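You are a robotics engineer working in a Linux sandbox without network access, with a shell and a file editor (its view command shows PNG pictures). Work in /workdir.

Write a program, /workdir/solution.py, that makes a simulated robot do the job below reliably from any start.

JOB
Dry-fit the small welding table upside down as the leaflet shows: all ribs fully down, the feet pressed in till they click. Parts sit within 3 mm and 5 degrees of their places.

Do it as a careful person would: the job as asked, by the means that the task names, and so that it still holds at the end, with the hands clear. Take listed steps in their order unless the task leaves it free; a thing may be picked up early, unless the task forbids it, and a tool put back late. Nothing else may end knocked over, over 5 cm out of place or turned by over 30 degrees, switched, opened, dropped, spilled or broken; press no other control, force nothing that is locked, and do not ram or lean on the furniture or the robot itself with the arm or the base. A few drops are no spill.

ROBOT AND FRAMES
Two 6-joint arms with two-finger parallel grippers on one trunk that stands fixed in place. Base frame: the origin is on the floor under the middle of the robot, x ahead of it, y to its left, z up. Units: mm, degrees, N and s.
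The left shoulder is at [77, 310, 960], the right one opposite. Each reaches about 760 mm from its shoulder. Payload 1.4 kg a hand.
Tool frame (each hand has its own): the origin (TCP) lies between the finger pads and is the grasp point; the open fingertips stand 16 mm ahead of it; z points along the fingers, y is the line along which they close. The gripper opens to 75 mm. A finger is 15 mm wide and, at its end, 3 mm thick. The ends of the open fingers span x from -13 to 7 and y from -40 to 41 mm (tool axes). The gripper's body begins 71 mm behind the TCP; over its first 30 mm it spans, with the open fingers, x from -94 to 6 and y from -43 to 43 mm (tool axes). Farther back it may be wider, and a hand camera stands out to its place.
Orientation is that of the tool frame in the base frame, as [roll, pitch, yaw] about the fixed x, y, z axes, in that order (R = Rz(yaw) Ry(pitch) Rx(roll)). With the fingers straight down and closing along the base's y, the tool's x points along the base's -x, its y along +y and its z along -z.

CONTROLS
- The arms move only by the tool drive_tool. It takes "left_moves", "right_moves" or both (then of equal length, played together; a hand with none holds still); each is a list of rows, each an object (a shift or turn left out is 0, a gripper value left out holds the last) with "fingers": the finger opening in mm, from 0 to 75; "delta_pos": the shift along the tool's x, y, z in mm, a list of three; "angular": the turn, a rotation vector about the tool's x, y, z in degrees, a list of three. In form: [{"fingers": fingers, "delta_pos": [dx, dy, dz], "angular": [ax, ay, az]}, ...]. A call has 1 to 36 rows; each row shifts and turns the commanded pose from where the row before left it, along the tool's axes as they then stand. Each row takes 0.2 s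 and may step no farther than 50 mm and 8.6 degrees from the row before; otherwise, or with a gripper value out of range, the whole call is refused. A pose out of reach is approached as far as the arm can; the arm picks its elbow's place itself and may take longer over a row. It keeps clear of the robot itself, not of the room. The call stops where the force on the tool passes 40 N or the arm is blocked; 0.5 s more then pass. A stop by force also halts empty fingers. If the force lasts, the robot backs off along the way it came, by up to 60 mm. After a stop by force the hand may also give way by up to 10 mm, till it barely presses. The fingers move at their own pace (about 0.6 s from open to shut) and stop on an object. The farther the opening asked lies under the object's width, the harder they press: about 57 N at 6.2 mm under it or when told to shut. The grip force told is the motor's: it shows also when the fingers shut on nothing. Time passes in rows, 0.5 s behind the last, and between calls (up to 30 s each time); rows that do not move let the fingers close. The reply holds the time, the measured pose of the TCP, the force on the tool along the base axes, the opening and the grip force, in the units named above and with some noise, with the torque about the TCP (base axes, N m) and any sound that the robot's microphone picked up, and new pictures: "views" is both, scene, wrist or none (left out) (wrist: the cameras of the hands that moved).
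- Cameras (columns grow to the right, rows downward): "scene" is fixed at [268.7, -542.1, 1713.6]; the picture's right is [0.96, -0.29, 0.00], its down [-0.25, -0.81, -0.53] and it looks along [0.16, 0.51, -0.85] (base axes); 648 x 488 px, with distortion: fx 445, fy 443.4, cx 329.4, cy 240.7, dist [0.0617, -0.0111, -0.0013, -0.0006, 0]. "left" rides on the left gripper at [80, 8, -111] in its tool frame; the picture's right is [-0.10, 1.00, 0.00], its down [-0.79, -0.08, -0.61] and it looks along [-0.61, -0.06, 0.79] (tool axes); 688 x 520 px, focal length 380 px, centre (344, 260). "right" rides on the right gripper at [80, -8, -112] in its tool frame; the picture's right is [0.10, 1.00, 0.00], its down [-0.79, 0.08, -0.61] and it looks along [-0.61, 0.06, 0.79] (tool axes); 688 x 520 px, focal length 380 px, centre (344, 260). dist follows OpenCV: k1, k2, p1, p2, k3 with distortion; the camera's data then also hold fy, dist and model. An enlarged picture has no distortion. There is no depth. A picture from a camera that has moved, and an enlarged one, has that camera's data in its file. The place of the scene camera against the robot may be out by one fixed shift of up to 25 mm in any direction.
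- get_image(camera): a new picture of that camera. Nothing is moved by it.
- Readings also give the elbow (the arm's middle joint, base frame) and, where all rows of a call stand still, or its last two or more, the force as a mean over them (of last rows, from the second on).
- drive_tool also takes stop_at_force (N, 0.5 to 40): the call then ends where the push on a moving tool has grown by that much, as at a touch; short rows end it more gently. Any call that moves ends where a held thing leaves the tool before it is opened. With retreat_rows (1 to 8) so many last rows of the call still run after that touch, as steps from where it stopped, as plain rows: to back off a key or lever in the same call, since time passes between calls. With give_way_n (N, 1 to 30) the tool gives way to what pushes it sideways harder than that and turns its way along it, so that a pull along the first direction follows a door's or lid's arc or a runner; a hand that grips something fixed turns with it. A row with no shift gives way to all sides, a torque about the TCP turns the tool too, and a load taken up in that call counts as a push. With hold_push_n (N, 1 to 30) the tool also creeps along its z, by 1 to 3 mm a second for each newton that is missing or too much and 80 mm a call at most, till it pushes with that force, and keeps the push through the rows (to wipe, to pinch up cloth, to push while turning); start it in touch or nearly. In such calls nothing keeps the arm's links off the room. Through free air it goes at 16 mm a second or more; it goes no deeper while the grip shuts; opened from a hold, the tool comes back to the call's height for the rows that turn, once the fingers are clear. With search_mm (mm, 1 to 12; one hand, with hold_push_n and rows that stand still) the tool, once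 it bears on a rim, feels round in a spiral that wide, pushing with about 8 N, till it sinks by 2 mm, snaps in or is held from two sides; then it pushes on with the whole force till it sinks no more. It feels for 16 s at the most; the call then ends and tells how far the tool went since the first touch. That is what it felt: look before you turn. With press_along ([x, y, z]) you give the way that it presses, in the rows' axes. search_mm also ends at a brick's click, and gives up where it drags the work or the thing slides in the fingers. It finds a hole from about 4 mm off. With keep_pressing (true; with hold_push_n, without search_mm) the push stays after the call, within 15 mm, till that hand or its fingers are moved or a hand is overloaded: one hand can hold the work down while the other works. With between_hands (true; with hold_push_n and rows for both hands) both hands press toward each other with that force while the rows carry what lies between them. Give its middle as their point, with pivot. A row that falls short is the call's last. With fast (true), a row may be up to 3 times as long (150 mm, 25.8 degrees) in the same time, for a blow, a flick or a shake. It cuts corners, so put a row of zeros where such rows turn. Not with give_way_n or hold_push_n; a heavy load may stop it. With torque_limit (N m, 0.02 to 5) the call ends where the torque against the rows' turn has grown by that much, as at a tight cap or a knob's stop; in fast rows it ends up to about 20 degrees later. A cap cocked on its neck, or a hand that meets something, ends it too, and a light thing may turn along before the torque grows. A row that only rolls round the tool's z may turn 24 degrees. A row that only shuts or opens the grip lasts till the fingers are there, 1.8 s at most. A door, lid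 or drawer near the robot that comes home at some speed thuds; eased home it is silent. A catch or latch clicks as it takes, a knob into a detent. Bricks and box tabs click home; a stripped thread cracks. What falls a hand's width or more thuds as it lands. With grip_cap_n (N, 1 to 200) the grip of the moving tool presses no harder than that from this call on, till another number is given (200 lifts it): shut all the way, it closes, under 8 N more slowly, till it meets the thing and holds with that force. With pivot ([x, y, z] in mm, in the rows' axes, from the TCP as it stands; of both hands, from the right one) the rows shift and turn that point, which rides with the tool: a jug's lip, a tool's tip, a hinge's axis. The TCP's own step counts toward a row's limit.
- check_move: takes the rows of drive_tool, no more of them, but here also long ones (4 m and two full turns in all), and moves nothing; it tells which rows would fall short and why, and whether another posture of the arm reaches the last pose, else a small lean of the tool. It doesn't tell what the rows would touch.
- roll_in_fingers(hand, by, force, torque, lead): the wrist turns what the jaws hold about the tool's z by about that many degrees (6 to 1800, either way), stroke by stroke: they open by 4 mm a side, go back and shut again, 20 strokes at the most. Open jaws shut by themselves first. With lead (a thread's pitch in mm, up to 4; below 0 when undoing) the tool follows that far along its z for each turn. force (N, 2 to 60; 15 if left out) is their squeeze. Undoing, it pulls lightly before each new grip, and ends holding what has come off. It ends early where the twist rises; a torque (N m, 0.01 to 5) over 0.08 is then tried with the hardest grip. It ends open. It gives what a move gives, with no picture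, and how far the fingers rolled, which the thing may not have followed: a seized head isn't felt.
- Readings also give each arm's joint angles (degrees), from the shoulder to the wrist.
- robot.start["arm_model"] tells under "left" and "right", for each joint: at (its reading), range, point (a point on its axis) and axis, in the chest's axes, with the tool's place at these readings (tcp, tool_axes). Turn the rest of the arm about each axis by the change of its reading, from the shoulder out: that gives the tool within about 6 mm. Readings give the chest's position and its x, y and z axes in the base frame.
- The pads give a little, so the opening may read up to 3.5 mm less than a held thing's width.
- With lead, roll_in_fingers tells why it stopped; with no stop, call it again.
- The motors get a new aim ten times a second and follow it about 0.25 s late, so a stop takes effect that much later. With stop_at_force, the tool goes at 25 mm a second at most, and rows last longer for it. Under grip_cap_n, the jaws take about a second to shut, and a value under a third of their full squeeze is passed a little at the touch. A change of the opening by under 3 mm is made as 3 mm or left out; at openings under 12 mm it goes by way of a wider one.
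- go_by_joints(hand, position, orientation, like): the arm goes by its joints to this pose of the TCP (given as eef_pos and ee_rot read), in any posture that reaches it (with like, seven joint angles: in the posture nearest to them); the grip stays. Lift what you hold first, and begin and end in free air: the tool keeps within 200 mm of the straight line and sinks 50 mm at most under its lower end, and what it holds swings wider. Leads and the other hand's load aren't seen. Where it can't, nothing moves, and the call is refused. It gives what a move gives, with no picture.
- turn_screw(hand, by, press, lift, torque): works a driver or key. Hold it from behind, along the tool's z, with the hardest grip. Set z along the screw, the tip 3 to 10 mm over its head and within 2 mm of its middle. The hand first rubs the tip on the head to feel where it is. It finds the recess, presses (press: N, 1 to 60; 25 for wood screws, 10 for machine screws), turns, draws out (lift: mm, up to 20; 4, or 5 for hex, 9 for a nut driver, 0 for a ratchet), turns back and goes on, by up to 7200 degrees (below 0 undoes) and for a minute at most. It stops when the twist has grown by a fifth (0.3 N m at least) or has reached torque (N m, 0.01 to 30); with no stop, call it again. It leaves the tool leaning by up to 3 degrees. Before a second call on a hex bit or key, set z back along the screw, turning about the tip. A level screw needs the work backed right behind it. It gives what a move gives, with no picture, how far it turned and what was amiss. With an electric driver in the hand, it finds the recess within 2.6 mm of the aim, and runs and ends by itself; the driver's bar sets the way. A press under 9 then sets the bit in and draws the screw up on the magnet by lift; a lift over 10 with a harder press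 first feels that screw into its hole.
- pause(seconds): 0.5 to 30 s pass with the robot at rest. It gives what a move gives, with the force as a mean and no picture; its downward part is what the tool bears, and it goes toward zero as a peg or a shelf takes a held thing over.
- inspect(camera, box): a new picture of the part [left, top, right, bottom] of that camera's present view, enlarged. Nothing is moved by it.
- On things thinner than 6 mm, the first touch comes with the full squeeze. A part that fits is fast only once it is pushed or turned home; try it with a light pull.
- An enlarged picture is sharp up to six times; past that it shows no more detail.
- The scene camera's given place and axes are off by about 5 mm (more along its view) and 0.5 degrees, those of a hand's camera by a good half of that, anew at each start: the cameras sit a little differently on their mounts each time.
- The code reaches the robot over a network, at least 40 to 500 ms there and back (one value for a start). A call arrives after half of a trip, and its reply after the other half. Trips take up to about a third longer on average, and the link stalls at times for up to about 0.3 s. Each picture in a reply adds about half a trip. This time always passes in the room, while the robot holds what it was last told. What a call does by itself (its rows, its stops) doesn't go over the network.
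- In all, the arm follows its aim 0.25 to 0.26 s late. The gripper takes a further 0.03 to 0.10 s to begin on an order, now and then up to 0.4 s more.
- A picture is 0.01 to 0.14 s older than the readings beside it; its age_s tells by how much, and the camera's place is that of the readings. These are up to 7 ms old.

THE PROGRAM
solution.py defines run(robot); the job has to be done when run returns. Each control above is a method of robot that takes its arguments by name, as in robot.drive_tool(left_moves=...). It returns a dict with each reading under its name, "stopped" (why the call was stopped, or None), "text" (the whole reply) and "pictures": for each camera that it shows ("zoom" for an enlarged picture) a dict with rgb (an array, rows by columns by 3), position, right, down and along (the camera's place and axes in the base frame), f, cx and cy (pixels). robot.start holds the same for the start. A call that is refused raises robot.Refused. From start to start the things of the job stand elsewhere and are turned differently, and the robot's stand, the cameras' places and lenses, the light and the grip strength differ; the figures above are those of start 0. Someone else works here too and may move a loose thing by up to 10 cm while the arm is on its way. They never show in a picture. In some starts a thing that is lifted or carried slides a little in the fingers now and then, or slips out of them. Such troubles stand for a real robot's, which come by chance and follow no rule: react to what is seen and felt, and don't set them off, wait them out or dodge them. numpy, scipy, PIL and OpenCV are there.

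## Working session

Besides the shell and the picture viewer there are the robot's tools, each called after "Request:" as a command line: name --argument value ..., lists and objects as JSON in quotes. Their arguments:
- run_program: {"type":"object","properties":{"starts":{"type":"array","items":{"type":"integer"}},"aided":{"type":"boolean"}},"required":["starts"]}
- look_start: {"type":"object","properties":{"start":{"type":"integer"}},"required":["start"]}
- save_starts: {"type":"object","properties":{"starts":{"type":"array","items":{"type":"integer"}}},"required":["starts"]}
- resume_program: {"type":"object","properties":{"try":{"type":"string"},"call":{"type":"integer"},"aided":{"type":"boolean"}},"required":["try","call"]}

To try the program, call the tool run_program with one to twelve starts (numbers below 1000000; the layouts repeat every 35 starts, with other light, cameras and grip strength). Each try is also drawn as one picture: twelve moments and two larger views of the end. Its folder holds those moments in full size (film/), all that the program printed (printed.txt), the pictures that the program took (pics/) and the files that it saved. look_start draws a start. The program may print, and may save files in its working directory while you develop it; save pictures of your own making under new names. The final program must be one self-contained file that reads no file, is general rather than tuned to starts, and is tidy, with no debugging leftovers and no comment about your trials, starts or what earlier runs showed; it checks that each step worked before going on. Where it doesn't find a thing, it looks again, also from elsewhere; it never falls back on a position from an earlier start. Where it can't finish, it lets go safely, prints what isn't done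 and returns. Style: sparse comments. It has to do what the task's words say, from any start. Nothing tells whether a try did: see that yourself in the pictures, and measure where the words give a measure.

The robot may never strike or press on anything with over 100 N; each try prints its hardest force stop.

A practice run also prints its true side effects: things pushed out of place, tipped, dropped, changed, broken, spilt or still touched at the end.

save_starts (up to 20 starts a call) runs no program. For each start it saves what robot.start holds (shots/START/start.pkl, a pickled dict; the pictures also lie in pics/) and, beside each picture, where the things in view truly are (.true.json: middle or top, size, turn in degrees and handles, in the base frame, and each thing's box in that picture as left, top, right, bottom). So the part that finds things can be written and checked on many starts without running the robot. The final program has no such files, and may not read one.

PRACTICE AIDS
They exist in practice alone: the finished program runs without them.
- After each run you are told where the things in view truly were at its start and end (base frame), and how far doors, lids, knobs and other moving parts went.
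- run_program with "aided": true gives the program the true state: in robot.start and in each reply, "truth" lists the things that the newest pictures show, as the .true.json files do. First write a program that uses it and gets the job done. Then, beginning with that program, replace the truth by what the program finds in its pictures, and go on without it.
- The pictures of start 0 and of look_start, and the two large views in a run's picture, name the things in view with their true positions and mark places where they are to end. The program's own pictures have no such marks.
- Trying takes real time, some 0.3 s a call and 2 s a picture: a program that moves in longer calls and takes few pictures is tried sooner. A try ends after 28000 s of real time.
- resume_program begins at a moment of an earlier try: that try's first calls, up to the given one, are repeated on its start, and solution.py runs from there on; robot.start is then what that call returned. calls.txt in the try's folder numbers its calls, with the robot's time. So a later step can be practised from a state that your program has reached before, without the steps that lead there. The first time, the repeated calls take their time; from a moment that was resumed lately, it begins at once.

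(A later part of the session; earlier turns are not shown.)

```bash
cd /workdir && cat src/arm.py src/plan.py
```

```text
class Trouble(Exception):
    pass


class Lost(Trouble):
    """The held part has left the fingers."""


class Arm(Model):
    STIFFNESS = np.array([75, 75, 75, 10, 10, 10.0])
    FRICTION = np.array([0.3, 0.8, 0.6, 0.5, 0.4, 0.4])
    SHAKE = FRICTION * (1, 1, -1, 1, 1, 1)

    def __init__(self, robot, hand):
        super().__init__(robot.start, hand)
        self.robot, self.hand, self.side = robot, hand, 1 if hand == 'left' else -1
        self.mount = inv(read_pose(robot.start, hand)) @ camera_pose(robot.start['pictures'][hand])
        self.tool, self.held, self.load, self.clicked = Node(np.eye(4)), None, 0.0, False
        self.q, self.slack, self.effort = self.solve(read_pose(robot.start, hand)), *np.zeros((2, 6))
        self.read(robot.start)
        self.sync()

    def read(self, reply, shaken=False):
        q = self.solve(read_pose(reply, self.hand))
        self.slack, self.q = np.clip(self.slack + (q - self.q) / 0.3, -1, 1) * (not shaken), q
        self.gap = reply[self.hand + '_finger_gap']
        self.clicked |= 'snap' in reply['text'] or 'click' in reply['text']
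        self.expect(self.tool, q, self.gravity(q) - self.effort, self.slack)

    def sync(self):
        """Sets the commanded pose to the measured one, after a call that did not run to its end."""
        q = np.clip(self.q + self.spring(self.carrying(self.q)), self.LOW + 1, self.HIGH - 1)
        for lift in (0, 4, 12):
            T = shifted(self.fk(q), (0, 0, lift))
            position, angles = T[:3, 3].round(1), Rot.from_matrix(T[:3, :3]).as_euler('xyz', degrees=True).round(1)
            try:
                reply = self.robot.go_by_joints(hand=self.hand, position=position.tolist(), orientation=angles.tolist())
            except self.robot.Refused:
                continue
            self.command = frame(position, Rot.from_euler('xyz', angles, degrees=True).as_rotvec(degrees=True))
            break
        else:
            self.command, reply = self.fk(self.q), self.robot.pause(seconds=0.5)
        self.effort = self.carrying(self.q)
        self.read(reply)

    def exerting(self, q, point, force, twist=0.0):
        """The joint torques (N m) that exert a force at a point of the tool frame, and a torque about the vertical."""
        J = self.jacobian(q, apply(self.fk(q), point))
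        force = np.asarray(force, float) @ self.ends(self.theta)[0][:3, :3]
        return (J[..., :3] * force[..., None, :]).sum(-1) / 1000 + J[..., 5] * twist

    def carrying(self, q):
        middle = apply(self.held.T, self.held.shape.hull.mean(0)) if self.held else np.zeros(3)
        return self.exerting(q, middle, (0, 0, self.load))

    def spring(self, effort):
        return np.degrees(effort / self.STIFFNESS)

    def joints_for(self, T, extra=0.0):
        q = self.aim(T)
        return self.aim(T, self.gravity(q) - self.carrying(q) - extra)

    def rows_to(self, q):
        """Rows from the commanded pose to these joints. The robot rounds each row; what is lost goes into the next."""
        D = inv(self.command) @ self.fk(q)
        count = 1 + int(max(np.linalg.norm(D[:3, 3]) / 42, np.linalg.norm(rotv(D)) / 7.5))
        for T in self.fk(np.linspace(self.solve(self.command), q, count + 1)[1:]):
            step = twist(inv(self.command) @ T)
            shift, turn = step[:3].round(1), step[3:].round(2)
            self.command = self.command @ frame(shift, turn)
            yield {'delta_pos': shift.tolist(), 'angular': turn.tolist()}

    def play(self, qs, extra=0.0, fingers=None, nudge=0.0, shaken=False):
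        """Takes the arm through joint readings, one a row. The soft joints get a lead for the load and the extra torques."""
        efforts = self.carrying(qs) + extra
        rows = [row for q in np.clip(qs + self.spring(efforts) + nudge, self.LOW + 0.5, self.HIGH - 0.5) for row in self.rows_to(q)]
        if fingers is not None:
            rows[0]['fingers'] = fingers
        for i in range(0, len(rows), 36):
            reply = self.robot.drive_tool(**{self.hand + '_moves': rows[i:i + 36]})
            stopped = reply['stopped'] or 'out of reach' in reply['text']
            if stopped:
                break
        self.effort = efforts[-1]
        self.read(reply, shaken)
        if self.held and self.gap < 0.8:
            part, self.held, self.load = self.held, None, 0.0
            self.sync()
            raise Lost(part)
        if stopped:
            self.sync()
        return not stopped

    def glide(self, qs, extra=0.0, fingers=None, settle=False):
        """Plays a path with a lead for the joints' friction, or ends it in a fading shake that takes the friction out."""
        heading = np.diff(np.vstack([self.q, qs]), axis=0) * self.LEVER
        nudge = 0.8 * self.FRICTION * np.tanh(heading / (0.05 * np.linalg.norm(heading, axis=1, keepdims=True) + 0.1))
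        if settle:
            shake = np.r_[np.linspace(1.7, 0.3, 14) * (-1) ** np.arange(14), 0]
            qs, nudge = np.vstack([qs, np.tile(qs[-1], (15, 1))]), np.vstack([nudge, shake[:, None] * self.SHAKE])
        return self.play(qs, extra, fingers, nudge, settle)

    def line(self, T, step=6.0, **options):
        """Moves the tool straight to its true pose T."""
        d = twist(inv(self.tool.T) @ T)
        count = 1 + int(max(np.linalg.norm(d[:3]), 3 * np.linalg.norm(d[3:])) / step)
        return self.glide(self.joints_for(between(self.tool.T, T, np.linspace(0, 1, count + 1)[1:])), **options)

    def swing(self, T, fingers=None):
        """Moves by the joints, for use high over the bench."""
        return self.travel(np.linspace(self.q, self.joints_for(T), 30), np.full(30, 40.0), fingers)

    def bear(self, poses, point, forces, twist=0.0, shake=0.0):
        """Goes through tool poses while exerting forces at a point of the tool frame; shaking takes the joints' friction out."""
        extra = self.exerting(self.aim(poses), point, forces, twist)
        shake = shake * (-1) ** np.arange(len(poses)) * np.minimum(np.arange(len(poses))[::-1] / 3, 1)
        return self.play(self.joints_for(poses, extra), extra, None, shake[:, None] * self.SHAKE, shake.any())

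    def travel(self, qs, clearance, fingers=None, settle=False):
        """Follows a planned way, slowly at its ends and where it is narrow."""
        along = np.r_[0, np.cumsum(np.linalg.norm(np.diff(qs, axis=0) * self.LEVER, axis=1))]
        limit = np.clip(clearance * 1.3, 8, 34 if self.held else 46)
        limit[[0, -1]] = 6
        pace = np.sqrt((limit ** 2 + 16 * np.abs(along[:, None] - along)).min(1))
        rows = np.r_[0, np.cumsum(np.diff(along) * 2 / (pace[1:] + pace[:-1]))]
        at = np.linspace(0, rows[-1], 2 + int(rows[-1]))[1:]
        return self.glide(np.array([np.interp(at, rows, q) for q in qs.T]).T, fingers=fingers, settle=settle)

    def hold_still(self, T, point=(0, 0, 0), within=0.9):
        """Brings a point of the tool frame to rest where the pose T has it."""
        for _ in range(3):
            self.line(T, settle=True)
            note('  still', apply(self.tool.T, point) - apply(T, point), (self.q - self.joints_for(T)) * 10)
            if np.linalg.norm((apply(self.tool.T, point) - apply(T, point)) * (1, 1, 0.3)) < within:
                break

    def bear_down(self, force):
        rows = {self.hand + '_moves': [{}] * 25}
        self.read(self.robot.drive_tool(**rows, hold_push_n=force, press_along=(-self.tool.T[2, :3]).tolist()))
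        self.sync()

    def grip(self, opening):
        for _ in range(2):
            reply = self.robot.drive_tool(**{self.hand + '_moves': [{'fingers': opening}, {}]})
            if not reply['stopped']:
                break
        self.read(reply)

    def picture(self):
        return self.robot.get_image(camera=self.hand)['pictures'][self.hand]

    def view(self, shot=None):
        """A new picture, tied to the hand, or the view of a shot (picture, readings, opening) with a pose of its own."""
        if shot:
            view = View(shot[0], self.expect(Node(np.eye(4)), *shot[1]), self.mount, shot[2])
        else:
            view = View(self.picture(), self.expect(self.tool, *self.tool.reading), self.mount, self.gap)
        view.arm = self
        return view

    def balls(self):
        held = self.held and (self.held.shape, self.held.T)
        return arm_balls(self, self.q, self.tool.T, self.gap, held)


def circling(count, force):
    """Level forces that go round in eight rows, swelling and fading."""
    angle = np.arange(count) * np.pi / 4
    return np.c_[np.cos(angle), np.sin(angle), 0 * angle] * force * np.abs(np.sin(np.linspace(0, np.pi, count)))[:, None] ** 0.5


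class Seat:
    """Leads a held part into its place on a base."""

    def __init__(self, arm, base, place):
        self.arm, self.base, self.way = arm, base, KINDS[arm.held.kind]
        self.end = frame(-self.way.height * UP)
        self.place = place @ self.end
        toward = np.sign(apply(inv(base.T @ place), arm.base))
        self.short, self.tilt = toward * self.way.short, np.cross(UP, toward * self.way.tilt)

    def pose(self, height, short=0.0, lean=0.0, wiggle=0.0):
        """The part with its lower end that high, short of its place and leaning by shares of the usual, and turned."""
        return self.base.T @ self.place @ frame(height * UP - short * self.short, lean * self.tilt + wiggle * UP) @ inv(self.end)

    def tool(self, *pose):
        return self.pose(*pose) @ inv(self.arm.held.T)

    def offset(self):
        """Where the part's lower end is against its place, and how it is turned."""
        return twist(inv(self.base.T @ self.place) @ self.arm.held.world @ self.end)

    def astray(self):
        return np.linalg.norm(self.offset()[:2]) > 7

    def push(self, poses, forces, shake=1.0):
        tip = (self.arm.held.T @ self.end)[:3, 3]
        return self.arm.bear(np.array([self.tool(*pose) for pose in poses]), tip, forces @ self.pose(0)[:3, :3].T, 0, shake)

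    def poise(self, within):
        self.arm.hold_still(self.tool(self.way.depth + 4, 1, 1), (self.arm.held.T @ self.end)[:3, 3], within)
        note('poised', self.offset())

    def land(self):
        self.arm.hold_still(self.tool(6), (self.arm.held.T @ self.end)[:3, 3], 2)
        self.push([(z,) for z in (4, 2, 0, -1, -2, -2, -2, -2)], -np.outer([0, 0, 0, 0, 0.5, 1, 1.5, 1.5], UP), 0.8)
        note('set down', self.offset())

    def enter(self):
        """A tilted part is set on the rim short of its place, pushed till its low edge meets the far side, and righted."""
        depth, short = self.way.depth, self.short
        if not short.any():
            self.push([(depth + z,) for z in (2, 1, 0, -1, -2, -3, -4, -6, -8, -10, -10)], np.zeros(3), 0.7)
            note('landed', self.offset())
            return
        self.push([(depth + z, 1, 1) for z in (3, 2, 1, 0, -1, -1, -1, -1, -1)], -np.outer([0] * 5 + [0.5, 1.5, 2.5, 3], UP), 0.7)
        note('landed', self.offset())
        side = np.sign(short)
        self.push([(depth - 1, 0, 1, self.way.rib * np.sin(k * np.pi / 3)) for k in range(14)], np.outer(np.minimum(np.arange(1, 15) / 9, 1) * 2.6, side) - 3 * UP)
        note('pushed', self.offset())
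        top = min(self.offset()[2], depth - 2)
        self.push([(max(top - 3 * k, 0), 0, 1 - k) for k in np.minimum(np.arange(13) / 6, 1)], np.outer(np.maximum(np.linspace(2.6, -1.3, 13), 0), side) - 2.5 * UP)
        note('upright', self.offset())

    def lower(self, enough):
        """Lets the part down, and works it round where it sticks."""
        height, stuck = self.offset()[2], 0
        while height > enough and stuck < 3 and not self.astray():
            if stuck:
                self.push([(max(height - 5, 0), 0, 0, np.sin(k * 1.2)) for k in range(17)], circling(17, 1.5 + stuck) - 3 * UP)
            else:
                self.push([(max(height - 3 * k, -1),) for k in range(1, 6)], -3 * UP)
            before, height = height, self.offset()[2]
            stuck = stuck + 1 if before - height < 2 else 0
            note('lowered', self.offset())

    def back_out(self):
        height = self.offset()[2]
        self.push([(z,) for z in np.linspace(height, self.way.depth + 4, 4 + max(int((self.way.depth - height) / 4), 0))], np.zeros(3))

    def press(self):
        """Presses harder and harder, till just past the click."""
        arm, force = self.arm, 2
        for force in range(6, 27, 4):
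            last = arm.clicked
            going = self.push([(0,)] * 4, -force * UP, 0)
            note('press', force, self.offset(), arm.clicked)
            if last or not going:
                break
        if going:
            self.push([(0,)] * 5, -np.outer(np.linspace(force, 0, 5), UP), 0)
        if not arm.clicked:
            arm.bear_down(30)
        return arm.clicked


APPROACH = 45.0


def tips_down(lean, depth):
    """The tool's pose with the fingers' ends at the origin and their lowest corner that deep."""
    T = down((0, 0, 0), 0, lean)
    return shifted(T, (-apply(T, (1, 0, 12))[0], 0, -depth - apply(T, [(-5, 0, 16), (8, 0, 16)])[:, 2].min()))


def leaning(sigma):
    """The covariance of a rib that may lean about its lower edge."""
    v = sigma * np.array([0, -np.radians(44), 0, 1, 0, 0])
    return np.outer(v, v)


class Kind:
    """How the parts of one kind are found, gripped and placed. A part's origin is in the middle of its top."""

    def __init__(self, name, places, weight, opening, lift, depth, short, tilt, least, racked=0):
        self.name, self.places, self.count, self.shape = name, places, len(places), SHAPES[name]
        self.weight, self.opening, self.lift, self.depth, self.hover, self.least = weight, opening, lift, depth, depth + 9, least
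        self.short, self.tilt = np.r_[short, 0], np.r_[tilt, 0]
        self.rib, self.width, self.height = bool(racked), 2 * self.shape.hull[1, 1], -self.shape.hull[0, 2]
        self.relay = 40 if self.rib else 14
        self.turns = spin(2, np.arange(0, 360, 180 if self.rib else 90))
        self.standing = frame((0, 0, BENCH + self.height))
        self.rests = [(self.standing, np.arange(0, 180, 1.5) if self.rib else range(0, 90, 10))]
        if self.rib:
            self.rests.insert(0, (frame((0, 0, BENCH + racked)), np.arange(-60, 60, 1.5)))
        offsets = {'long': (0, -14, 14, -52, 52), 'cross': (0, -14, 14, -28, 28)}.get(name, (0,))
        leans = {'leg': (-10, 5, 20, 30, 40, 50, 60, 75), 'foot': (-15, 0, 12, 24, 35, 45)}.get(name, (-15, 0, 10, 20, 30, 40))
        self.grasps = np.array([self.grasp(u, lean) for u in offsets for lean in leans])
        self.awkward = np.array([(u / 22) ** 2 + ((lean - 8) / 22) ** 2 for u in offsets for lean in leans])

    def grasp(self, along, lean):
        if self.name == 'foot':
            return tips_down(lean, 8.5)
        T = down((0, 0, 0), 0, lean)
        return shifted(T, (along, 0, -13 if self.rib else -16) - apply(T, (0, 0, 5)))

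    def doubt(self, T, shift):
        """The covariance, in its own axes, of a part at rest whose place is that unsure."""
        R = block_diag(T[:3, :3], T[:3, :3])
        cov = R.T @ spread(shift, shift, 0.8, 0.6, 0.6, shift * (0.5 if self.rib else 2.5)) @ R
        return cov + (spread(4 * shift, 0, 0, 0, 0, 0) + leaning(2.5)) * self.rib


CORNERS = [(a * 117.1, b * 67.1) for a in (-1, 1) for b in (-1, 1)]
KINDS = {k.name: k for k in (
    Kind('long', [frame((0, y, 44)) for y in LONG_Y], 1.65, 22, 36, 5.4, (0, 3), (0, 6), 0.35, 57),
    Kind('cross', [frame((x, 0, 44), (0, 0, 90)) for x in CROSS_X], 1.05, 22, 36, 44, (0, 0), (0, 0), 0.45, 52),
    Kind('leg', [frame((*c, 120)) for c in CORNERS], 0.7, 50, 20, 44, (1.5, 1.5), (3, 3), 0.17),
    Kind('foot', [frame((*c, 132)) for c in CORNERS], 0.15, 50, 20, 12, (1.3, 1.3), (3, 3), 0.3))}
STEPS = [('long', (0, 1, 2, 3)), ('cross', (2, 3)), ('cross', (0, 1, 4, 5)), ('leg', (0, 1, 2, 3)), ('foot', (0, 1, 2, 3))]


def stages(T, lift):
    return np.array([T, T @ frame((0, 0, -APPROACH)), shifted(T, (0, 0, lift))])


def reach_cost(arm, S):
    q = arm.aim(S)
    room = arm.room(q).min(0)
    return q, np.where(room > 3, 60 / np.maximum(room, 3) ** 1.3 + 130 / (arm.stretch(q).min(0) + 0.1), np.inf)


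def usable(arms, way, poses, space, lift, grasps=None):
    """The cost of each arm's grasps on a part at each of these poses, and the part's best turn for it."""
    S = stages(poses[:, None, None] @ way.turns[:, None] @ (way.grasps if grasps is None else grasps), lift)
    costs = []
    for arm in arms:
        q, cost = reach_cost(arm, S)
        for i in np.array_split(np.argwhere(np.isfinite(cost)), 1 + cost.size // 1500):
            i = tuple(i.T)
            clear = np.min([space.around(arm, q[k][i], S[k][i], way.opening) for k in range(3)], 0)
            cost[i] += np.where(clear > 2.5, 25 / np.maximum(clear, 2.5) ** 1.5, np.inf)
        costs.append(cost + (way.awkward if grasps is None else 0))
    costs = np.stack(costs, 1)
    return costs.min(2), costs.argmin(2)


class Hop:
    """One arm takes a part, turned into the pose source, with one grasp to the pose target."""

    def __init__(self, cost, arm, part, source, grasp, target, final):
        self.cost, self.arm, self.part, self.source, self.grasp, self.target, self.final = cost, arm, part, source, grasp, target, final


def stations(scene, way):
    """Places on the bare bench where a part can stand clear of everything."""
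    xy = Grid((210, -420), (640, 460), 40 if way.rib else 32).xy.reshape(-1, 2)
    poses = np.array([frame((*p, 0), (0, 0, yaw)) for p in xy for yaw in range(0, 360 // len(way.turns), 30)]) @ way.standing
    P = apply(poses, hull_balls(way.shape)[::3, :3])
    free = Space(scene.parts()).clearance(P, np.full(P.shape[1], 2.5), 0) > 22
    return poses[free & (scene.mosaic.at(scene.inside, P) > 22).all(1) & scene.mosaic.at(scene.bare, P).all(1)]


def next_hop(scene, arms, parts, goal):
    """The first hop of the cheapest way for one of these parts to its goal, if need be over stations on the bench."""
    way = KINDS[parts[0].kind]
    space = Space(scene.parts())
    ahead, turn = (x[0] for x in usable(arms, way, goal[None], space, way.hover))
    targets, final = goal @ way.turns[turn], np.ones(ahead.shape, bool)
    picks = [usable(arms, way, p.T[None], Space(scene.parts([p])), way.lift) for p in parts]
    begin = np.array([cost[0] for cost, _ in picks])
    if (begin + ahead).min() > begin.min() + ahead.min() + way.relay:
        poses = stations(scene, way)
        there, turn = usable(arms, way, poses, space, way.lift)
        for _ in range(2 if len(poses) else 0):
            through = there + (there + ahead).min((1, 2))[:, None, None] + way.relay
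            best = through.argmin(0)
            better = through.min(0) < ahead
            via = poses[best] @ way.turns[np.take_along_axis(turn, best[None], 0)[0]]
            ahead, targets, final = np.minimum(through.min(0), ahead), np.where(better[..., None, None], via, targets), final & ~better
    total = begin + ahead
    p, a, g = np.unravel_index(total.argmin(), total.shape)
    if np.isfinite(total[p, a, g]):
        return Hop(total[p, a, g], arms[a], parts[p], parts[p].T @ way.turns[picks[p][1][0, a, g]], way.grasps[g], targets[a, g], final[a, g])


def hop_aside(scene, arms, part):
    """The easiest hop that takes a part to some station."""
    way = KINDS[part.kind]
    poses = stations(scene, way)
    begin, first = usable(arms, way, part.T[None], Space(scene.parts([part])), way.lift)
    there, turn = usable(arms, way, poses, Space(scene.parts()), way.lift)
    s, a, g = np.unravel_index((begin + there).argmin(), there.shape)
    if np.isfinite((begin + there).min()):
        return Hop(0, arms[a], part, part.T @ way.turns[first[0, a, g]], way.grasps[g], poses[s] @ way.turns[turn[s, a, g]], False)


def station_for(scene, arm):
    """Where an arm can best set down what it holds."""
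    way = KINDS[arm.held.kind]
    poses = stations(scene, way)
    cost, turn = (x.ravel() for x in usable([arm], way, poses, Space(scene.parts()), way.lift, inv(arm.held.T)[None]))
    if np.isfinite(cost.min()):
        return poses[cost.argmin()] @ way.turns[turn[cost.argmin()]]


def work_cost(scene, arms, poses):
    """How hard the whole job is to reach with the plate at each of these poses."""
    total, built = 0, [Part('plate', np.eye(4))]
    for name, slots in STEPS:
        way = KINDS[name]
        picks = [usable(arms, way, p.T[None], Space([]), way.lift)[0][0] for p in scene.loose if p.kind == name]
        if not picks:
            continue
        begin = np.median([np.minimum(c, 500) - min(c.min(), 500) for c in picks], 0)
        begin = np.minimum(begin, way.relay) + way.awkward
        for i in slots:
            S = stages(way.places[i] @ way.turns[:, None] @ way.grasps, way.hover)
            balls = gripper_balls(way.opening)
            clear = Space(built).clearance(apply(S.reshape(-1, 4, 4), balls[:, :3]), balls[:, 3], -6).reshape(S.shape[:3]).min(0)
            turn, grasp = np.nonzero(clear > 3)
            T = poses[:, None] @ S[:, None, turn, grasp]
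            total = total + np.minimum(np.min([reach_cost(arm, T)[1] + b[grasp] for arm, b in zip(arms, begin)], (0, 2)), 300)
        built += [Part(name, way.places[i]) for i in slots]
    return total


def between(A, B, shares):
    w = rotv(inv(A) @ B)
    return np.array([shifted(A @ frame(w=w * k), (B[:3, 3] - A[:3, 3]) * k) for k in shares])


def web_grasps():
    """Grips on the plate with a fingertip in each of two holes, and the opening at which the tips enter."""
    webs = [((x, 0), yaw, 47) for x in (-66, 0, 66) for yaw in (0, 180)]
    webs += [((x, y), yaw, 63) for x in (-33, 33) for y in (-25, 25) for yaw in (90, 270)]
    return [(frame((*xy, 0), (0, 0, yaw)) @ tips_down(lean, 5), gap) for xy, yaw, gap in webs for lean in (5, 15, 25, 33)]


def in_the_way(scene, target):
    """The things that the plate would come near on its way to a pose."""
    balls = hull_balls(SHAPES['plate'])
    P = apply(between(scene.plate.T, target, np.linspace(0, 1, 7)), balls[:, :3])
    near = [Space([p]).clearance(P, balls[:, 3], 0) for p in scene.loose + scene.fixed]
    return [p for p, c in zip(scene.loose + scene.fixed, near) if c.min() < min(c[0] - 1, 12)]


def plan_slide(scene, arms):
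    """Where to slide the plate so that all its places are in reach: (arm, grasp, opening, target), or None."""
    here = scene.plate.T
    moves = np.array([(x, y, a) for x in range(0, -201, -20) for y in range(-90, 91, 30) for a in range(-45, 46, 15)])
    poses = np.array([shifted(here @ frame(w=(0, 0, a)), (x, y, 0)) for x, y, a in moves])
    on_bench = scene.mosaic.at(scene.inside, apply(poses, [(*p, 0) for p in rect(300, 200)])).min(1) > -25
    keep = on_bench & (poses[:, 0, 3] > 290) | ~moves.any(1)
    moves, poses = moves[keep], poses[keep]
    cost = work_cost(scene, arms, poses) + moves.any(1) * 25 + np.hypot(*moves.T[:2]) / 5 + np.abs(moves[:, 2]) / 2
    best, plan = cost[~moves.any(1)][0], None
    grasps, gaps = zip(*web_grasps())
    for i in np.argsort(cost):
        if cost[i] >= best:
            break
        blocking = in_the_way(scene, poses[i])
        if any(p.kind not in ('leg', 'foot') for p in blocking):
            continue
        S = stages(between(here, poses[i], np.linspace(0, 1, 4))[:, None] @ np.array(grasps), 20).reshape(12, -1, 4, 4)
        space = Space(scene.parts(blocking + [scene.plate]))
        for arm in arms:
            q, effort = reach_cost(arm, S)
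            for g in np.argsort(effort)[:4]:
                total = cost[i] + 20 * len(blocking) + 3 * effort[g]
                if total < best and space.around(arm, q[:, g], S[:, g], gaps[g], floor=0).min() > 8:
                    best, plan = total, (arm, grasps[g], gaps[g], poses[i])
    note('slide', cost[~moves.any(1)][0], cost.min(), best)
    return plan
```

```bash
cd /workdir && cat src/scene.py src/find.py src/model.py
```

```text
def yaw_of(T):
    return np.degrees(np.arctan2(T[1, 0], T[0, 0]))


def agreement(sets, parts=None, least=0.2):
    share, count = np.array([e.match(parts, least) for e in sets]).T
    return share @ count / max(count.sum(), 1e-6), count.sum()


def surprise(node):
    d = twist(inv(node.T0) @ node.T)
    return d @ np.linalg.solve(node.cov, d)


def overlap(a, b):
    """How deep two parts' bounding boxes lie in each other."""
    def depth(p, q):
        P = apply(inv(q.world) @ p.world, np.vstack([hull_balls(p.shape)[:, :3], p.shape.hull.mean(0)]))
        return np.minimum(P - q.shape.hull[0], q.shape.hull[1] - P).min(1).max() + 2.5
    return max(depth(a, b), depth(b, a))


class Scene:
    def __init__(self):
        self.plate = None
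        self.fitted, self.loose, self.lost, self.fixed = [], [], [], []

    def parts(self, without=()):
        return [p for p in [self.plate] + self.fitted + self.loose + self.fixed if p not in without]

    def on_plate(self, part):
        return (np.abs(apply(inv(self.plate.T) @ part.T, part.shape.hull.mean(0))[:2]) < (150, 100)).all()

    def calibrate(self, views):
        """Finds the plate, and from its pictures each arm's errors. The plate fixes the frame from here on."""
        arms = list(dict.fromkeys(v.arm for v in views))
        for T in Mosaic(views).plates():
            plate, before = Part('plate', T), [(a.theta, a.P, a.learnt_at) for a in arms]
            if all(self.learn_from([v for v in views if v.arm is arm], plate) >= 2 for arm in arms):
                self.plate = plate
                return True
            for arm, state in zip(arms, before):
                arm.theta, arm.P, arm.learnt_at = state
        return False

    def learn_from(self, views, plate):
        parts = [plate] + self.fitted

        def shown(view):
            view.arm.expect(view.tool, *view.tool.reading)
            return Edges(view, [plate], parts).weight.sum()

        used = []
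        for view in 2 * sorted(views, key=shown, reverse=True):
            if view not in used and shown(view) >= 25:
                share, count = agreement(fit([view], parts, [view.tool]))
                if (share > 0.7 and count > 25 if used else share > 0.8 and count > 80) and surprise(view.tool) < 30:
                    view.arm.learn(view.tool)
                    used.append(view)
        for view in views:
            shown(view)
        return len(used)

    def find_plate(self, views):
        """Finds the plate anew, with what is on it; it may have been moved."""
        plate, before = self.plate, self.plate.T
        yaws = yaw_of(before) + np.arange(-45, 46, 1.5)
        found = guesses(Grid(before[:2, 3] - 320, before[:2, 3] + 320, 2.0), views, 'plate', frame((0, 0, before[2, 3])), yaws, 4)
        rated = []
        for T in [before] + [T for _, T in found]:
            plate.expect(T, spread(3, 3, 0.01, 0.002, 0.002, 1.5))
            rated.append((self.confirm(plate, views, self.fitted), plate.T))
        share, T = max(rated, key=lambda r: r[0])
        note('find plate', np.array([r[0] for r in rated]) * 10, twist(inv(before) @ T))
        plate.T = T if share > 0.6 else before
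        return share > 0.6

    def confirm(self, part, views, others, most=4):
        """Fits a part to the views that show it best; gives the share of its edges that they bear out."""
        seen = [Edges(v, [part], others + [part]).weight.sum() for v in views]
        best = [views[i] for i in np.argsort(seen)[::-1][:most] if seen[i] > 3]
        return agreement(fit(best, [part], [part], others + [part]))[0] if best else 0.0

    def furnish(self, views):
        mosaic = Mosaic(views)
        self.mosaic, (self.inside, self.bare) = mosaic, mosaic.bench()
        leaflet = Part('leaflet', mosaic.leaflet(), spread(12, 25, 12, 1.5, 2, 2))
        self.confirm(leaflet, views, [])
        self.fixed = [leaflet]

    def gather(self, views, kind, grid, rests):
        """Looks for the missing parts of a kind; tells whether all are now known."""
        way, solid = KINDS[kind], [p for p in self.parts() if 'rack' not in p.kind]
        missing = way.count - sum(p.kind == kind for p in solid)
        found, rated = [], []
        for rest, yaws in rests if missing else ():
            for score, T in guesses(grid, views, kind, rest, yaws, 2 * missing + 6):
                part = Part(kind, T, way.doubt(T, 2))
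                if score > way.least and all(overlap(part, p) < 3 for p in solid) and all(overlap(part, p) < 3 or s < score for s, p in found):
                    found.append((score, part))
        for score, part in found:
            share = self.confirm(part, views, solid + [p for _, p in found[:missing] if p is not part])
            if share > 0.55:
                rated.append((score * min(share, 0.72) ** 2, part))
        for _, part in sorted(rated, key=lambda r: -r[0]):
            if missing and all(overlap(part, p) < 3 for p in self.loose):
                self.loose.append(part)
                missing -= 1
        note('gather', kind, missing, np.array(sorted((r[0] * 100 for r in rated), reverse=True)))
        return not missing

    def review(self, views):
        """Fits the loose parts to these views; one that they should show but do not counts as lost."""
        for part in list(self.loose):
            T, others = part.T, self.parts([part])
            if sum(Edges(v, [part], others + [part]).weight.sum() for v in views) > 100:
                part.expect(T, KINDS[part.kind].doubt(T, 1.5))
                share = self.confirm(part, views, others, len(views))
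                note('review', part.kind, share, twist(inv(T) @ part.T))
                if share < 0.68:
                    part.T = T
                if share < 0.45:
                    self.loose.remove(part)
                    self.lost.append(part)

    def seek(self, views, lost):
        """Looks for a part near where it last was, any way up; gives the best pose's share of borne-out edges."""
        known, shape, rng = self.parts(), lost.shape, np.random.default_rng(0)
        fresh = [unexplained(view, known) for view in views]
        middle, size = frame(shape.hull.mean(0)), np.ptp(shape.hull, axis=0)
        swing = np.array([np.degrees(5 / np.delete(size, i).max()) for i in range(3)])
        space = Space([p for p in known if p.kind != 'leaflet'], exact=True)

        def rated(T):
            part = Part(lost.kind, T, pivoting(middle, spread(2.5, 2.5, 2.5, *swing)))
            sets = fit(views, [part], [part], known + [part])
            gain = 0
            for edges, new in zip(sets, fresh):
                support = 2.2 * edges.support() - 1.1
                gain += edges.weight @ np.minimum(support, new[tuple(edges.uv[:, ::-1].astype(int).T)])
            sunk = space.clearance(apply(part.T, shape.pieces[:, :3])[:, None], np.zeros(1), BENCH - 2) < -1
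            return gain - 10 * sunk.sum(), agreement(sets)[0], part

        starts = tumbled(views, known, lost.kind, lost.T, 40)
        grid = Grid(lost.T[:2, 3] - 256, lost.T[:2, 3] + 256, 2.0)
        starts += [T for rest, yaws in KINDS[lost.kind].rests for _, T in guesses(grid, views, lost.kind, rest, yaws, 4)]
        found = [rated(T) for T in starts]
        flips = [frame(w=90 * n * axis) for axis in np.eye(3) for n in ((1, 2, 3) if lost.kind == 'foot' else (2,))]
        for _ in range(3):
            note('rank', np.argsort([-f[0] for f in found])[:4])
            found.sort(key=lambda f: -f[0])
            note('seek', np.array([f[0] for f in found[:8]]), found[0][1])
            for _, _, part in found[:3]:
                moves = flips + [frame(rng.normal(size=3) * 4, rng.normal(size=3) * swing * 2) for _ in range(6)]
                found += [rated(part.T @ middle @ move @ inv(middle)) for move in moves]
        return max(found, key=lambda f: f[0])

    def add_racks(self):
        for kind in ('long', 'cross'):
            ribs = np.array([p.T for p in self.loose if p.kind == kind])
            if not len(ribs) or any(p.kind == kind + ' rack' for p in self.fixed):
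                continue
            yaw = np.median([yaw_of(T) for T in ribs])
            self.fixed.append(Part(kind + ' rack', frame((*ribs[:, :2, 3].mean(0), BENCH), (0, 0, yaw))))


class Grid:
    """A level raster: rows along x, columns along y."""

    def __init__(self, low, high, step):
        self.low, self.step = np.array(low, float), step
        self.xy = np.dstack(np.meshgrid(*[np.arange(a, b, step) for a, b in zip(low, high)], indexing='ij'))
        self.size = self.xy.shape[:2]

    def index(self, xy):
        return (np.asarray(xy)[..., :2] - self.low) / self.step

    def at(self, values, xy):
        i = np.clip(np.round(self.index(xy)).astype(int), 0, np.array(self.size) - 1)
        return values[i[..., 0], i[..., 1]]

    def rectify(self, view, z):
        """The view's log colours on the level z, and how well it sees each cell."""
        P = apply(inv(view.camera), np.dstack([self.xy, np.full(self.size, z)])).astype(np.float32)
        uv = view.pixels(P).astype(np.float32)
        distance = np.linalg.norm(P, axis=-1)
        seen = cv2.erode((view.shows(uv) & (P[..., 2] > 40)).astype(np.uint8), np.ones((5, 5), np.uint8))
        slope = (view.camera[2, 3] - z) / distance
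        weight = seen * (slope > 0.3) * slope * np.minimum(300 / distance, 1) ** 2
        return cv2.remap(view.log, uv, None, cv2.INTER_LINEAR), weight.astype(np.float32)

    def colours(self, views, z):
        """The median of the views' log colours, and where there is one."""
        stack = [self.rectify(v, z) for v in views]
        count = sum(w > 0.05 for _, w in stack)
        ranked = np.sort([np.where(w[..., None] > 0.05, c, 99) for c, w in stack], 0)
        return np.take_along_axis(ranked, (np.maximum(count - 1, 0) // 2)[None, ..., None], 0)[0], count > 0

    def stamp(self, points, values):
        """The spectrum of a template that has these values at these offsets."""
        out = np.zeros(self.size, np.complex64)
        i = np.round(points[:, :2] / self.step).astype(int) % self.size
        np.add.at(out, (i[:, 0], i[:, 1]), values)
        return np.conj(fft2(out))

    def best(self, field, templates, yaws):
        """For each cell, the best score of the templates and its yaw."""
        spectrum, score, turn = fft2(field), np.full(self.size, -9.0), np.zeros(self.size)
        for yaw in yaws:
            s = ifft2(spectrum * self.stamp(*templates(yaw))).real
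            turn, score = np.where(s > score, yaw, turn), np.maximum(s, score)
        return score, turn

    def peaks(self, score, turn, z, apart, count):
        size = 2 * int(apart / self.step) + 1
        i, j = np.nonzero(score >= cv2.dilate(score, np.ones((size, size), np.uint8)))
        order = np.argsort(-score[i, j])[:count]
        return [(score[a, b], frame((*self.xy[a, b], z), (0, 0, turn[a, b]))) for a, b in zip(i[order], j[order])]


class Mosaic(Grid):
    """The bench from above, as most views agree on it."""

    def __init__(self, views):
        super().__init__((100, -768), (1000, 768), 4.0)
        colours, self.seen = self.colours(views, BENCH + 3)
        self.light = np.minimum(colours[..., 1], 6)
        middle = self.seen & (np.abs(self.xy - (450, 0)) < (200, 500)).all(-1)
        warmth = colours[..., 0] - colours[..., 2]
        steel, wood = np.percentile(warmth[middle], (10, 75))
        self.grey = np.clip((wood - warmth) / (wood - steel), 0, 1)
        self.usual = np.median(self.light[middle])

    def rectangles(self, field, half, yaws, count):
        P = Grid(-np.array(half) - 22, np.array(half) + 23, self.step).xy.reshape(-1, 2)
        inside = np.all(np.abs(P) < half, 1)
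        values = np.where(inside, 1 / inside.sum(), -0.7 / (~inside).sum())
        found = self.best(field * self.seen, lambda yaw: (P @ rotm((0, 0, yaw))[:2, :2].T, values), yaws)
        return [T for _, T in self.peaks(*found, BENCH, 40, count)]

    def plates(self):
        """The plate is an even, grey rectangle on the brown bench."""
        rough = cv2.blur(np.abs(cv2.Laplacian(self.light, cv2.CV_32F)), (5, 5))
        field = self.grey - np.minimum(rough * 2, 0.5) - np.clip(self.light - self.usual - 0.8, 0, 1) - 0.3
        return [shifted(T, (0, 0, 6)) for T in self.rectangles(field, (150, 100), range(0, 180, 3), 4)]

    def leaflet(self):
        """The leaflet is white, and leans back from a straight front edge."""
        white = np.clip(self.light - self.usual - 0.5, 0, 0.4)
        front = np.roll(white, -4, 0) - 2 * np.roll(white, 3, 0)
        T = self.rectangles(front, (5, 210), range(-45, 46, 2), 1)[0]
        return T @ frame(w=(0, -62, 0))

    def bench(self):
        """How far inside the bench's outline each cell lies, and which cells show bare bench."""
        bare = cv2.morphologyEx((self.seen & (self.grey < 0.4)).astype(np.uint8), cv2.MORPH_OPEN, np.ones((5, 5), np.uint8))
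        outlines = cv2.findContours(bare, cv2.RETR_EXTERNAL, cv2.CHAIN_APPROX_SIMPLE)[0]
        largest = max(map(cv2.contourArea, outlines))
        hull = cv2.convexHull(np.vstack([c for c in outlines if cv2.contourArea(c) > 0.2 * largest]))
        top = cv2.fillConvexPoly(np.zeros_like(bare), hull, 1)
        inside, outside = (cv2.distanceTransform(m, cv2.DIST_L2, 5) for m in (top, 1 - top))
        return (inside - outside) * self.step, bare > 0


def unexplained(view, parts):
    """Where in a view no edge of these parts lies."""
    edges, mask = Edges(view, parts, parts), np.ones(view.clear.shape, np.float32)
    for uv, along in zip(edges.uv, edges.along):
        cv2.line(mask, (uv - along / 2).round().astype(int), (uv + along / 2).round().astype(int), 0, 4)
    return mask


def doubled_edges(colours, faint, across=(1, 0)):
    """Edges as complex numbers with twice their normals' angles; all but faint ones have about the same size."""
    g = cv2.Sobel(colours, cv2.CV_32F, *across) + 1j * cv2.Sobel(colours, cv2.CV_32F, *across[::-1])
    g = (g ** 2).mean(-1) + 2 * ((g - g.mean(-1, keepdims=True)) ** 2).mean(-1)
    size = np.abs(g)
    return g / (0.6 * cv2.dilate(size, np.ones((3, 3))) + 0.4 * size + faint)


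def edge_field(grid, views, z):
    """The views' edges on the level z; what truly lies on that level adds up."""
    total, weights = 0, 0
    for view in views:
        colours, weight = grid.rectify(view, z)
        total, weights = total + weight * doubled_edges(colours, 0.05, (0, 1)), weights + weight
    return total / (weights + 0.25)


def guesses(grid, views, kind, rest, yaws, count):
    """Likely poses of a part that stands as in the pose rest, by the outline of its top."""
    S = SHAPES[kind].pieces
    P, along = apply(rest, S[:, :3]), S[:, 3:6] @ rest[:3, :3].T
    z = P[:, 2].max()
    top = (P[:, 2] > z - 0.5) & (np.abs(along[:, 2]) < 0.1)
    P, along = np.vstack([P[top] + k * along[top] for k in (-1 / 3, 0, 1 / 3)]), np.tile(along[top], (3, 1))
    values = -np.exp(2j * np.arctan2(along[:, 1], along[:, 0])) / len(P)
    found = grid.best(edge_field(grid, views, z), lambda yaw: (P @ rotm((0, 0, yaw)).T, values * np.exp(2j * np.radians(yaw))), yaws)
    return [(score, T @ rest) for score, T in grid.peaks(*found, 0, 14, count)]


def edge_map(image, blur):
    """A picture's new edges, spread out and made to add up to nothing."""
    g = (doubled_edges(image[..., :3].copy(), 0.02) * image[..., 3]).astype(np.complex64)
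    g = np.dstack([g.real, g.imag])
    return ((cv2.GaussianBlur(g, (0, 0), blur) - 0.7 * cv2.GaussianBlur(g, (0, 0), 3 * blur)) * blur).view(np.complex64)[..., 0]


def tumbled(views, known, kind, near, count):
    """Likely poses of a part that may lie any way up close to the pose near: random ones that climb the new edges."""
    shape, rng = SHAPES[kind], np.random.default_rng(0)
    middle, length = shape.hull.mean(0), np.ptp(shape.hull, axis=0).max() / 2
    lengthwise = frame(w=(0, 90 * (kind == 'leg'), 0)) @ frame(-middle)
    images = [np.dstack([view.log, unexplained(view, known) * view.clear]) for view in views]
    S = shape.pieces[shape.pieces[:, 12] > 0]
    S = S[rng.permutation(len(S))[:120]]
    P, along, n1, n2 = apply(lengthwise, S[:, :3]), *(S[:, i:i + 3] @ lengthwise[:3, :3].T for i in (3, 6, 9))
    outline = np.float32([np.c_[P, np.ones(len(P))], np.c_[P + along, np.ones(len(P))]]).swapaxes(1, 2)
    faces = np.float32([np.c_[n, -(n * P).sum(1)] for n in (n1, n2)]).swapaxes(1, 2)

    grid = Grid(near[:2, 3] - 300, near[:2, 3] + 300, 3.0)
    space = Space(known, exact=True)
    solid = np.array([space.clearance(np.insert(grid.xy, 2, BENCH + z, -1).reshape(-1, 1, 3), np.zeros(1), BENCH - 2) < 1
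                      for z in range(-3, 130, 3)]).reshape(-1, *grid.size)

    def poses(X):
        return shifted(spin(2, X[:, 3]) @ spin(1, X[:, 4]) @ spin(0, X[:, 5]), X[:, :3])

    def score(X, maps, some):
        T, total = poses(X), 0
        for view, edges in zip(views, maps):
            C = np.float32(inv(view.camera) @ T)
            a, b = ((C[:, 0] @ p + 1j * (C[:, 1] @ p)) * view.f / np.maximum(C[:, 2] @ p, 30) for p in outline[..., :some])
            at = a + complex(*view.centre + 0.5)
            inside = (at.real > 0) & (at.real < view.size[0]) & (at.imag > 0) & (at.imag < view.size[1])
            edge = edges.ravel()[(at.imag.astype(np.int32) * view.size[0] + at.real.astype(np.int32)) * inside]
            eye = np.float32(np.c_[-np.einsum('nij,ni->nj', C[:, :3, :3], C[:, :3, 3]), np.ones(len(C))])
            facing = np.maximum(eye @ faces[0, :, :some], eye @ faces[1, :, :some]) > 0
            total = total - ((edge * np.conj(b - a) ** 2).real / (np.abs(b - a) ** 2 + 4) * (inside & facing)).mean(1)
        cells = [((T[:, i] @ outline[0, :, :some] - low) / 3 + 0.5).astype(int) for i, low in zip((2, 0, 1), (BENCH - 3, *grid.low))]
        return total / len(views) - 0.3 * solid.ravel()[np.ravel_multi_index(cells, solid.shape, 'clip')].mean(1)

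    def drawn(n):
        X = rng.normal(size=(n, 6)) * (45, 45, 0, 1, 1, 1) + (*apply(near, middle)[:2], 0, 0, 0, 0)
        X[:, 3] = yaw_of(near @ inv(lengthwise)) + X[:, 3] * rng.choice((5, 5, 20, 180) if length > 90 else (180,), n)
        X[:, 4] *= rng.choice((0, 0, 4, 20) if length > 90 else (0, 0, 15, 50), n)
        X[:, 5] = rng.choice(range(0, 360, 90), n) + X[:, 5] * rng.choice((0, 40), n)
        X[:, 2] = BENCH - (poses(X)[:, 2] @ outline[0]).min(1) + rng.uniform(0, 55, n) * (rng.random(n) < 0.6)
        return X

    X, stride = None, np.array([3, 3, 4, 200 / length, 200 / length, 12])
    for blur, some, keep in ((5.0, 50, 900), (3.0, 80, 300), (1.6, 120, 300)):
        maps = [edge_map(image, blur) for image in images]
        if X is None:
            X = np.vstack([X[np.argsort(-score(X, maps, some))[:20]] for X in (drawn(3000) for _ in range(100))])
        best = score(X, maps, some)
        for _ in range(40):
            Y = X + rng.normal(size=X.shape) * stride * blur / 5 * (rng.random(X.shape) < 0.6)
            Y[:, :3] += poses(X)[:, :3, 0] * rng.normal(size=(len(X), 1)) * length / 12 * (rng.random((len(X), 1)) < 0.3)
            new = score(Y, maps, some)
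            X, best = np.where((new > best)[:, None], Y, X), np.maximum(new, best)
        X = X[np.argsort(-best)[:keep]]
    found = []
    for T in poses(X):
        if len(found) < count and all(cdist(apply(T, P), apply(other, P)).min(1).mean() > length / 40 + 4 for other in found):
            found.append(T)
    return [T @ lengthwise for T in found]


def finger_outline(gap):
    s, front = Shape([[(0, 0, 0), (0, 0, 0)]]), np.array([1.0, 0, 0])
    for side in (-1, 1):
        P = [np.array([8.0, side * (gap / 2 + y), z]) for y, z in ((0, 10.6), (1.6, 9.6), (6.3, -16.4), (21, -51.4))]
        for a, b in zip(P, P[1:]):
            s.edge(a, b, front, front, step=2.5)
    return s


def camera_pose(picture):
    return frame(picture['position'], rotv(np.c_[picture['right'], picture['down'], picture['along']]))


def true_mount(mount, shots):
    """The camera's place on the gripper, from the fingers' outline in some (picture, opening) pairs."""
    fingers = Node(np.eye(4), spread(3.5, 3, 3.5, 0.3, 0.3, 0.3))
    for picture, gap in shots:
        view, part = View(picture, Node(np.eye(4)), mount, gap), Part('fingers', np.eye(4), None, fingers, finger_outline(gap))
        view.clear[:] = True
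        before = fingers.T, fingers.post
        good = fit([view], [part], [fingers], [])[0].match()[0] > 0.7
        fingers.expect(*((fingers.T, fingers.post) if good else before))
    return inv(fingers.T) @ mount


class Model(Chain):
    """Where the tool truly is at given joint readings.

    Parameters: joint offsets (6), base pose (6), tool pose (6), sag per N m (4), half the backlash (3).
    """
    MEAN = np.array([0, 0.2, -0.15, 0.6, 0, 0, 0, 0, -2.6, 0, -0.8, 0, -0.7, 0, -0.5, 0, 0, 0, 0.03, 0.11, 0.54, 1.4, 0.13, 0.1, 0.05])
    SIGMA = np.array([1.2, 0.3, 0.3, 2, 2, 2.5, 20, 16, 1.5, 0.25, 0.3, 2, 0.6, 0.6, 0.8, 0.2, 0.2, 0.2, 0.03, 0.06, 0.25, 0.3, 0.04, 0.04, 0.04])
    DRIFT = np.array([0.08, 0.08, 0.08, 0.12, 0.12, 0.12] + [0] * 6 + [0.3] * 3 + [0] * 10)
    PLAY = spread(0.25, 0.25, 0.25, 0.06, 0.06, 0.06)
    USUAL = np.array([0, 8, 5.5, 0.3, 0, 0])

    def __init__(self, start, hand):
        super().__init__(start, hand)
        self.theta, self.P, self.learnt_at = self.MEAN.copy(), np.diag(self.SIGMA ** 2), None

    def gravity(self, q):
        """The joint torques (N m) of the arm's own weight."""
        J = self.joints(q)
        weights = ((12, J[..., :2, :].mean(-2), 2), (10, J[..., 1:3, :].mean(-2), 3), (6, J[..., 2, :], 3),
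                   (10, apply(self.fk(q), (-44, 0, -110)), 6))
        return sum(-w / 1000 * self.jacobian(q, p)[..., 2] * (np.arange(6) < n) for w, p, n in weights)

    def bend(self, theta, torque, slack):
        return theta[:6] + np.r_[0, theta[18:22], 0] * torque - np.r_[theta[22], 0, 0, 0, theta[23:]] * slack

    def ends(self, theta):
        return frame(self.base + theta[6:9], theta[9:12]) @ frame(-self.base), frame(theta[12:15], theta[15:18])

    def pose(self, q, torque=None, slack=0.0, theta=None):
        theta = self.theta if theta is None else theta
        B, E = self.ends(theta)
        return B @ self.fk(q + self.bend(theta, self.gravity(q) if torque is None else torque, slack)) @ E

    def aim(self, T, torque=USUAL, slack=0.0):
        """The joint readings at which the tool is truly at T."""
        B, E = self.ends(self.theta)
        return self.solve(inv(B) @ T @ inv(E)) - self.bend(self.theta, torque, slack)

    def loosened(self, q):
        moved = 0.0 if self.learnt_at is None else min(0.15 + np.linalg.norm(q - self.learnt_at) / 40, 1.0)
        return self.P + np.diag(self.DRIFT ** 2) * moved

    def expect(self, node, q, torque, slack):
        T = self.pose(q, torque, slack)
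        H = np.array([twist(inv(T) @ self.pose(q, torque, slack, self.theta + d / 100)) for d in np.eye(len(self.theta))]).T * 100
        node.expect(T, H @ self.loosened(q) @ H.T + self.PLAY)
        node.reading, node.H = (q, torque, slack), H
        return node

    def learn(self, node):
        """Carries what a fit found for a node made by expect over to the parameters."""
        q = node.reading[0]
        P = self.loosened(q)
        K = P @ node.H.T @ np.linalg.inv(node.cov)
        self.theta = self.theta + K @ twist(inv(node.T0) @ node.T)
        self.P, self.learnt_at = P - K @ (node.cov - node.post) @ K.T, q
```

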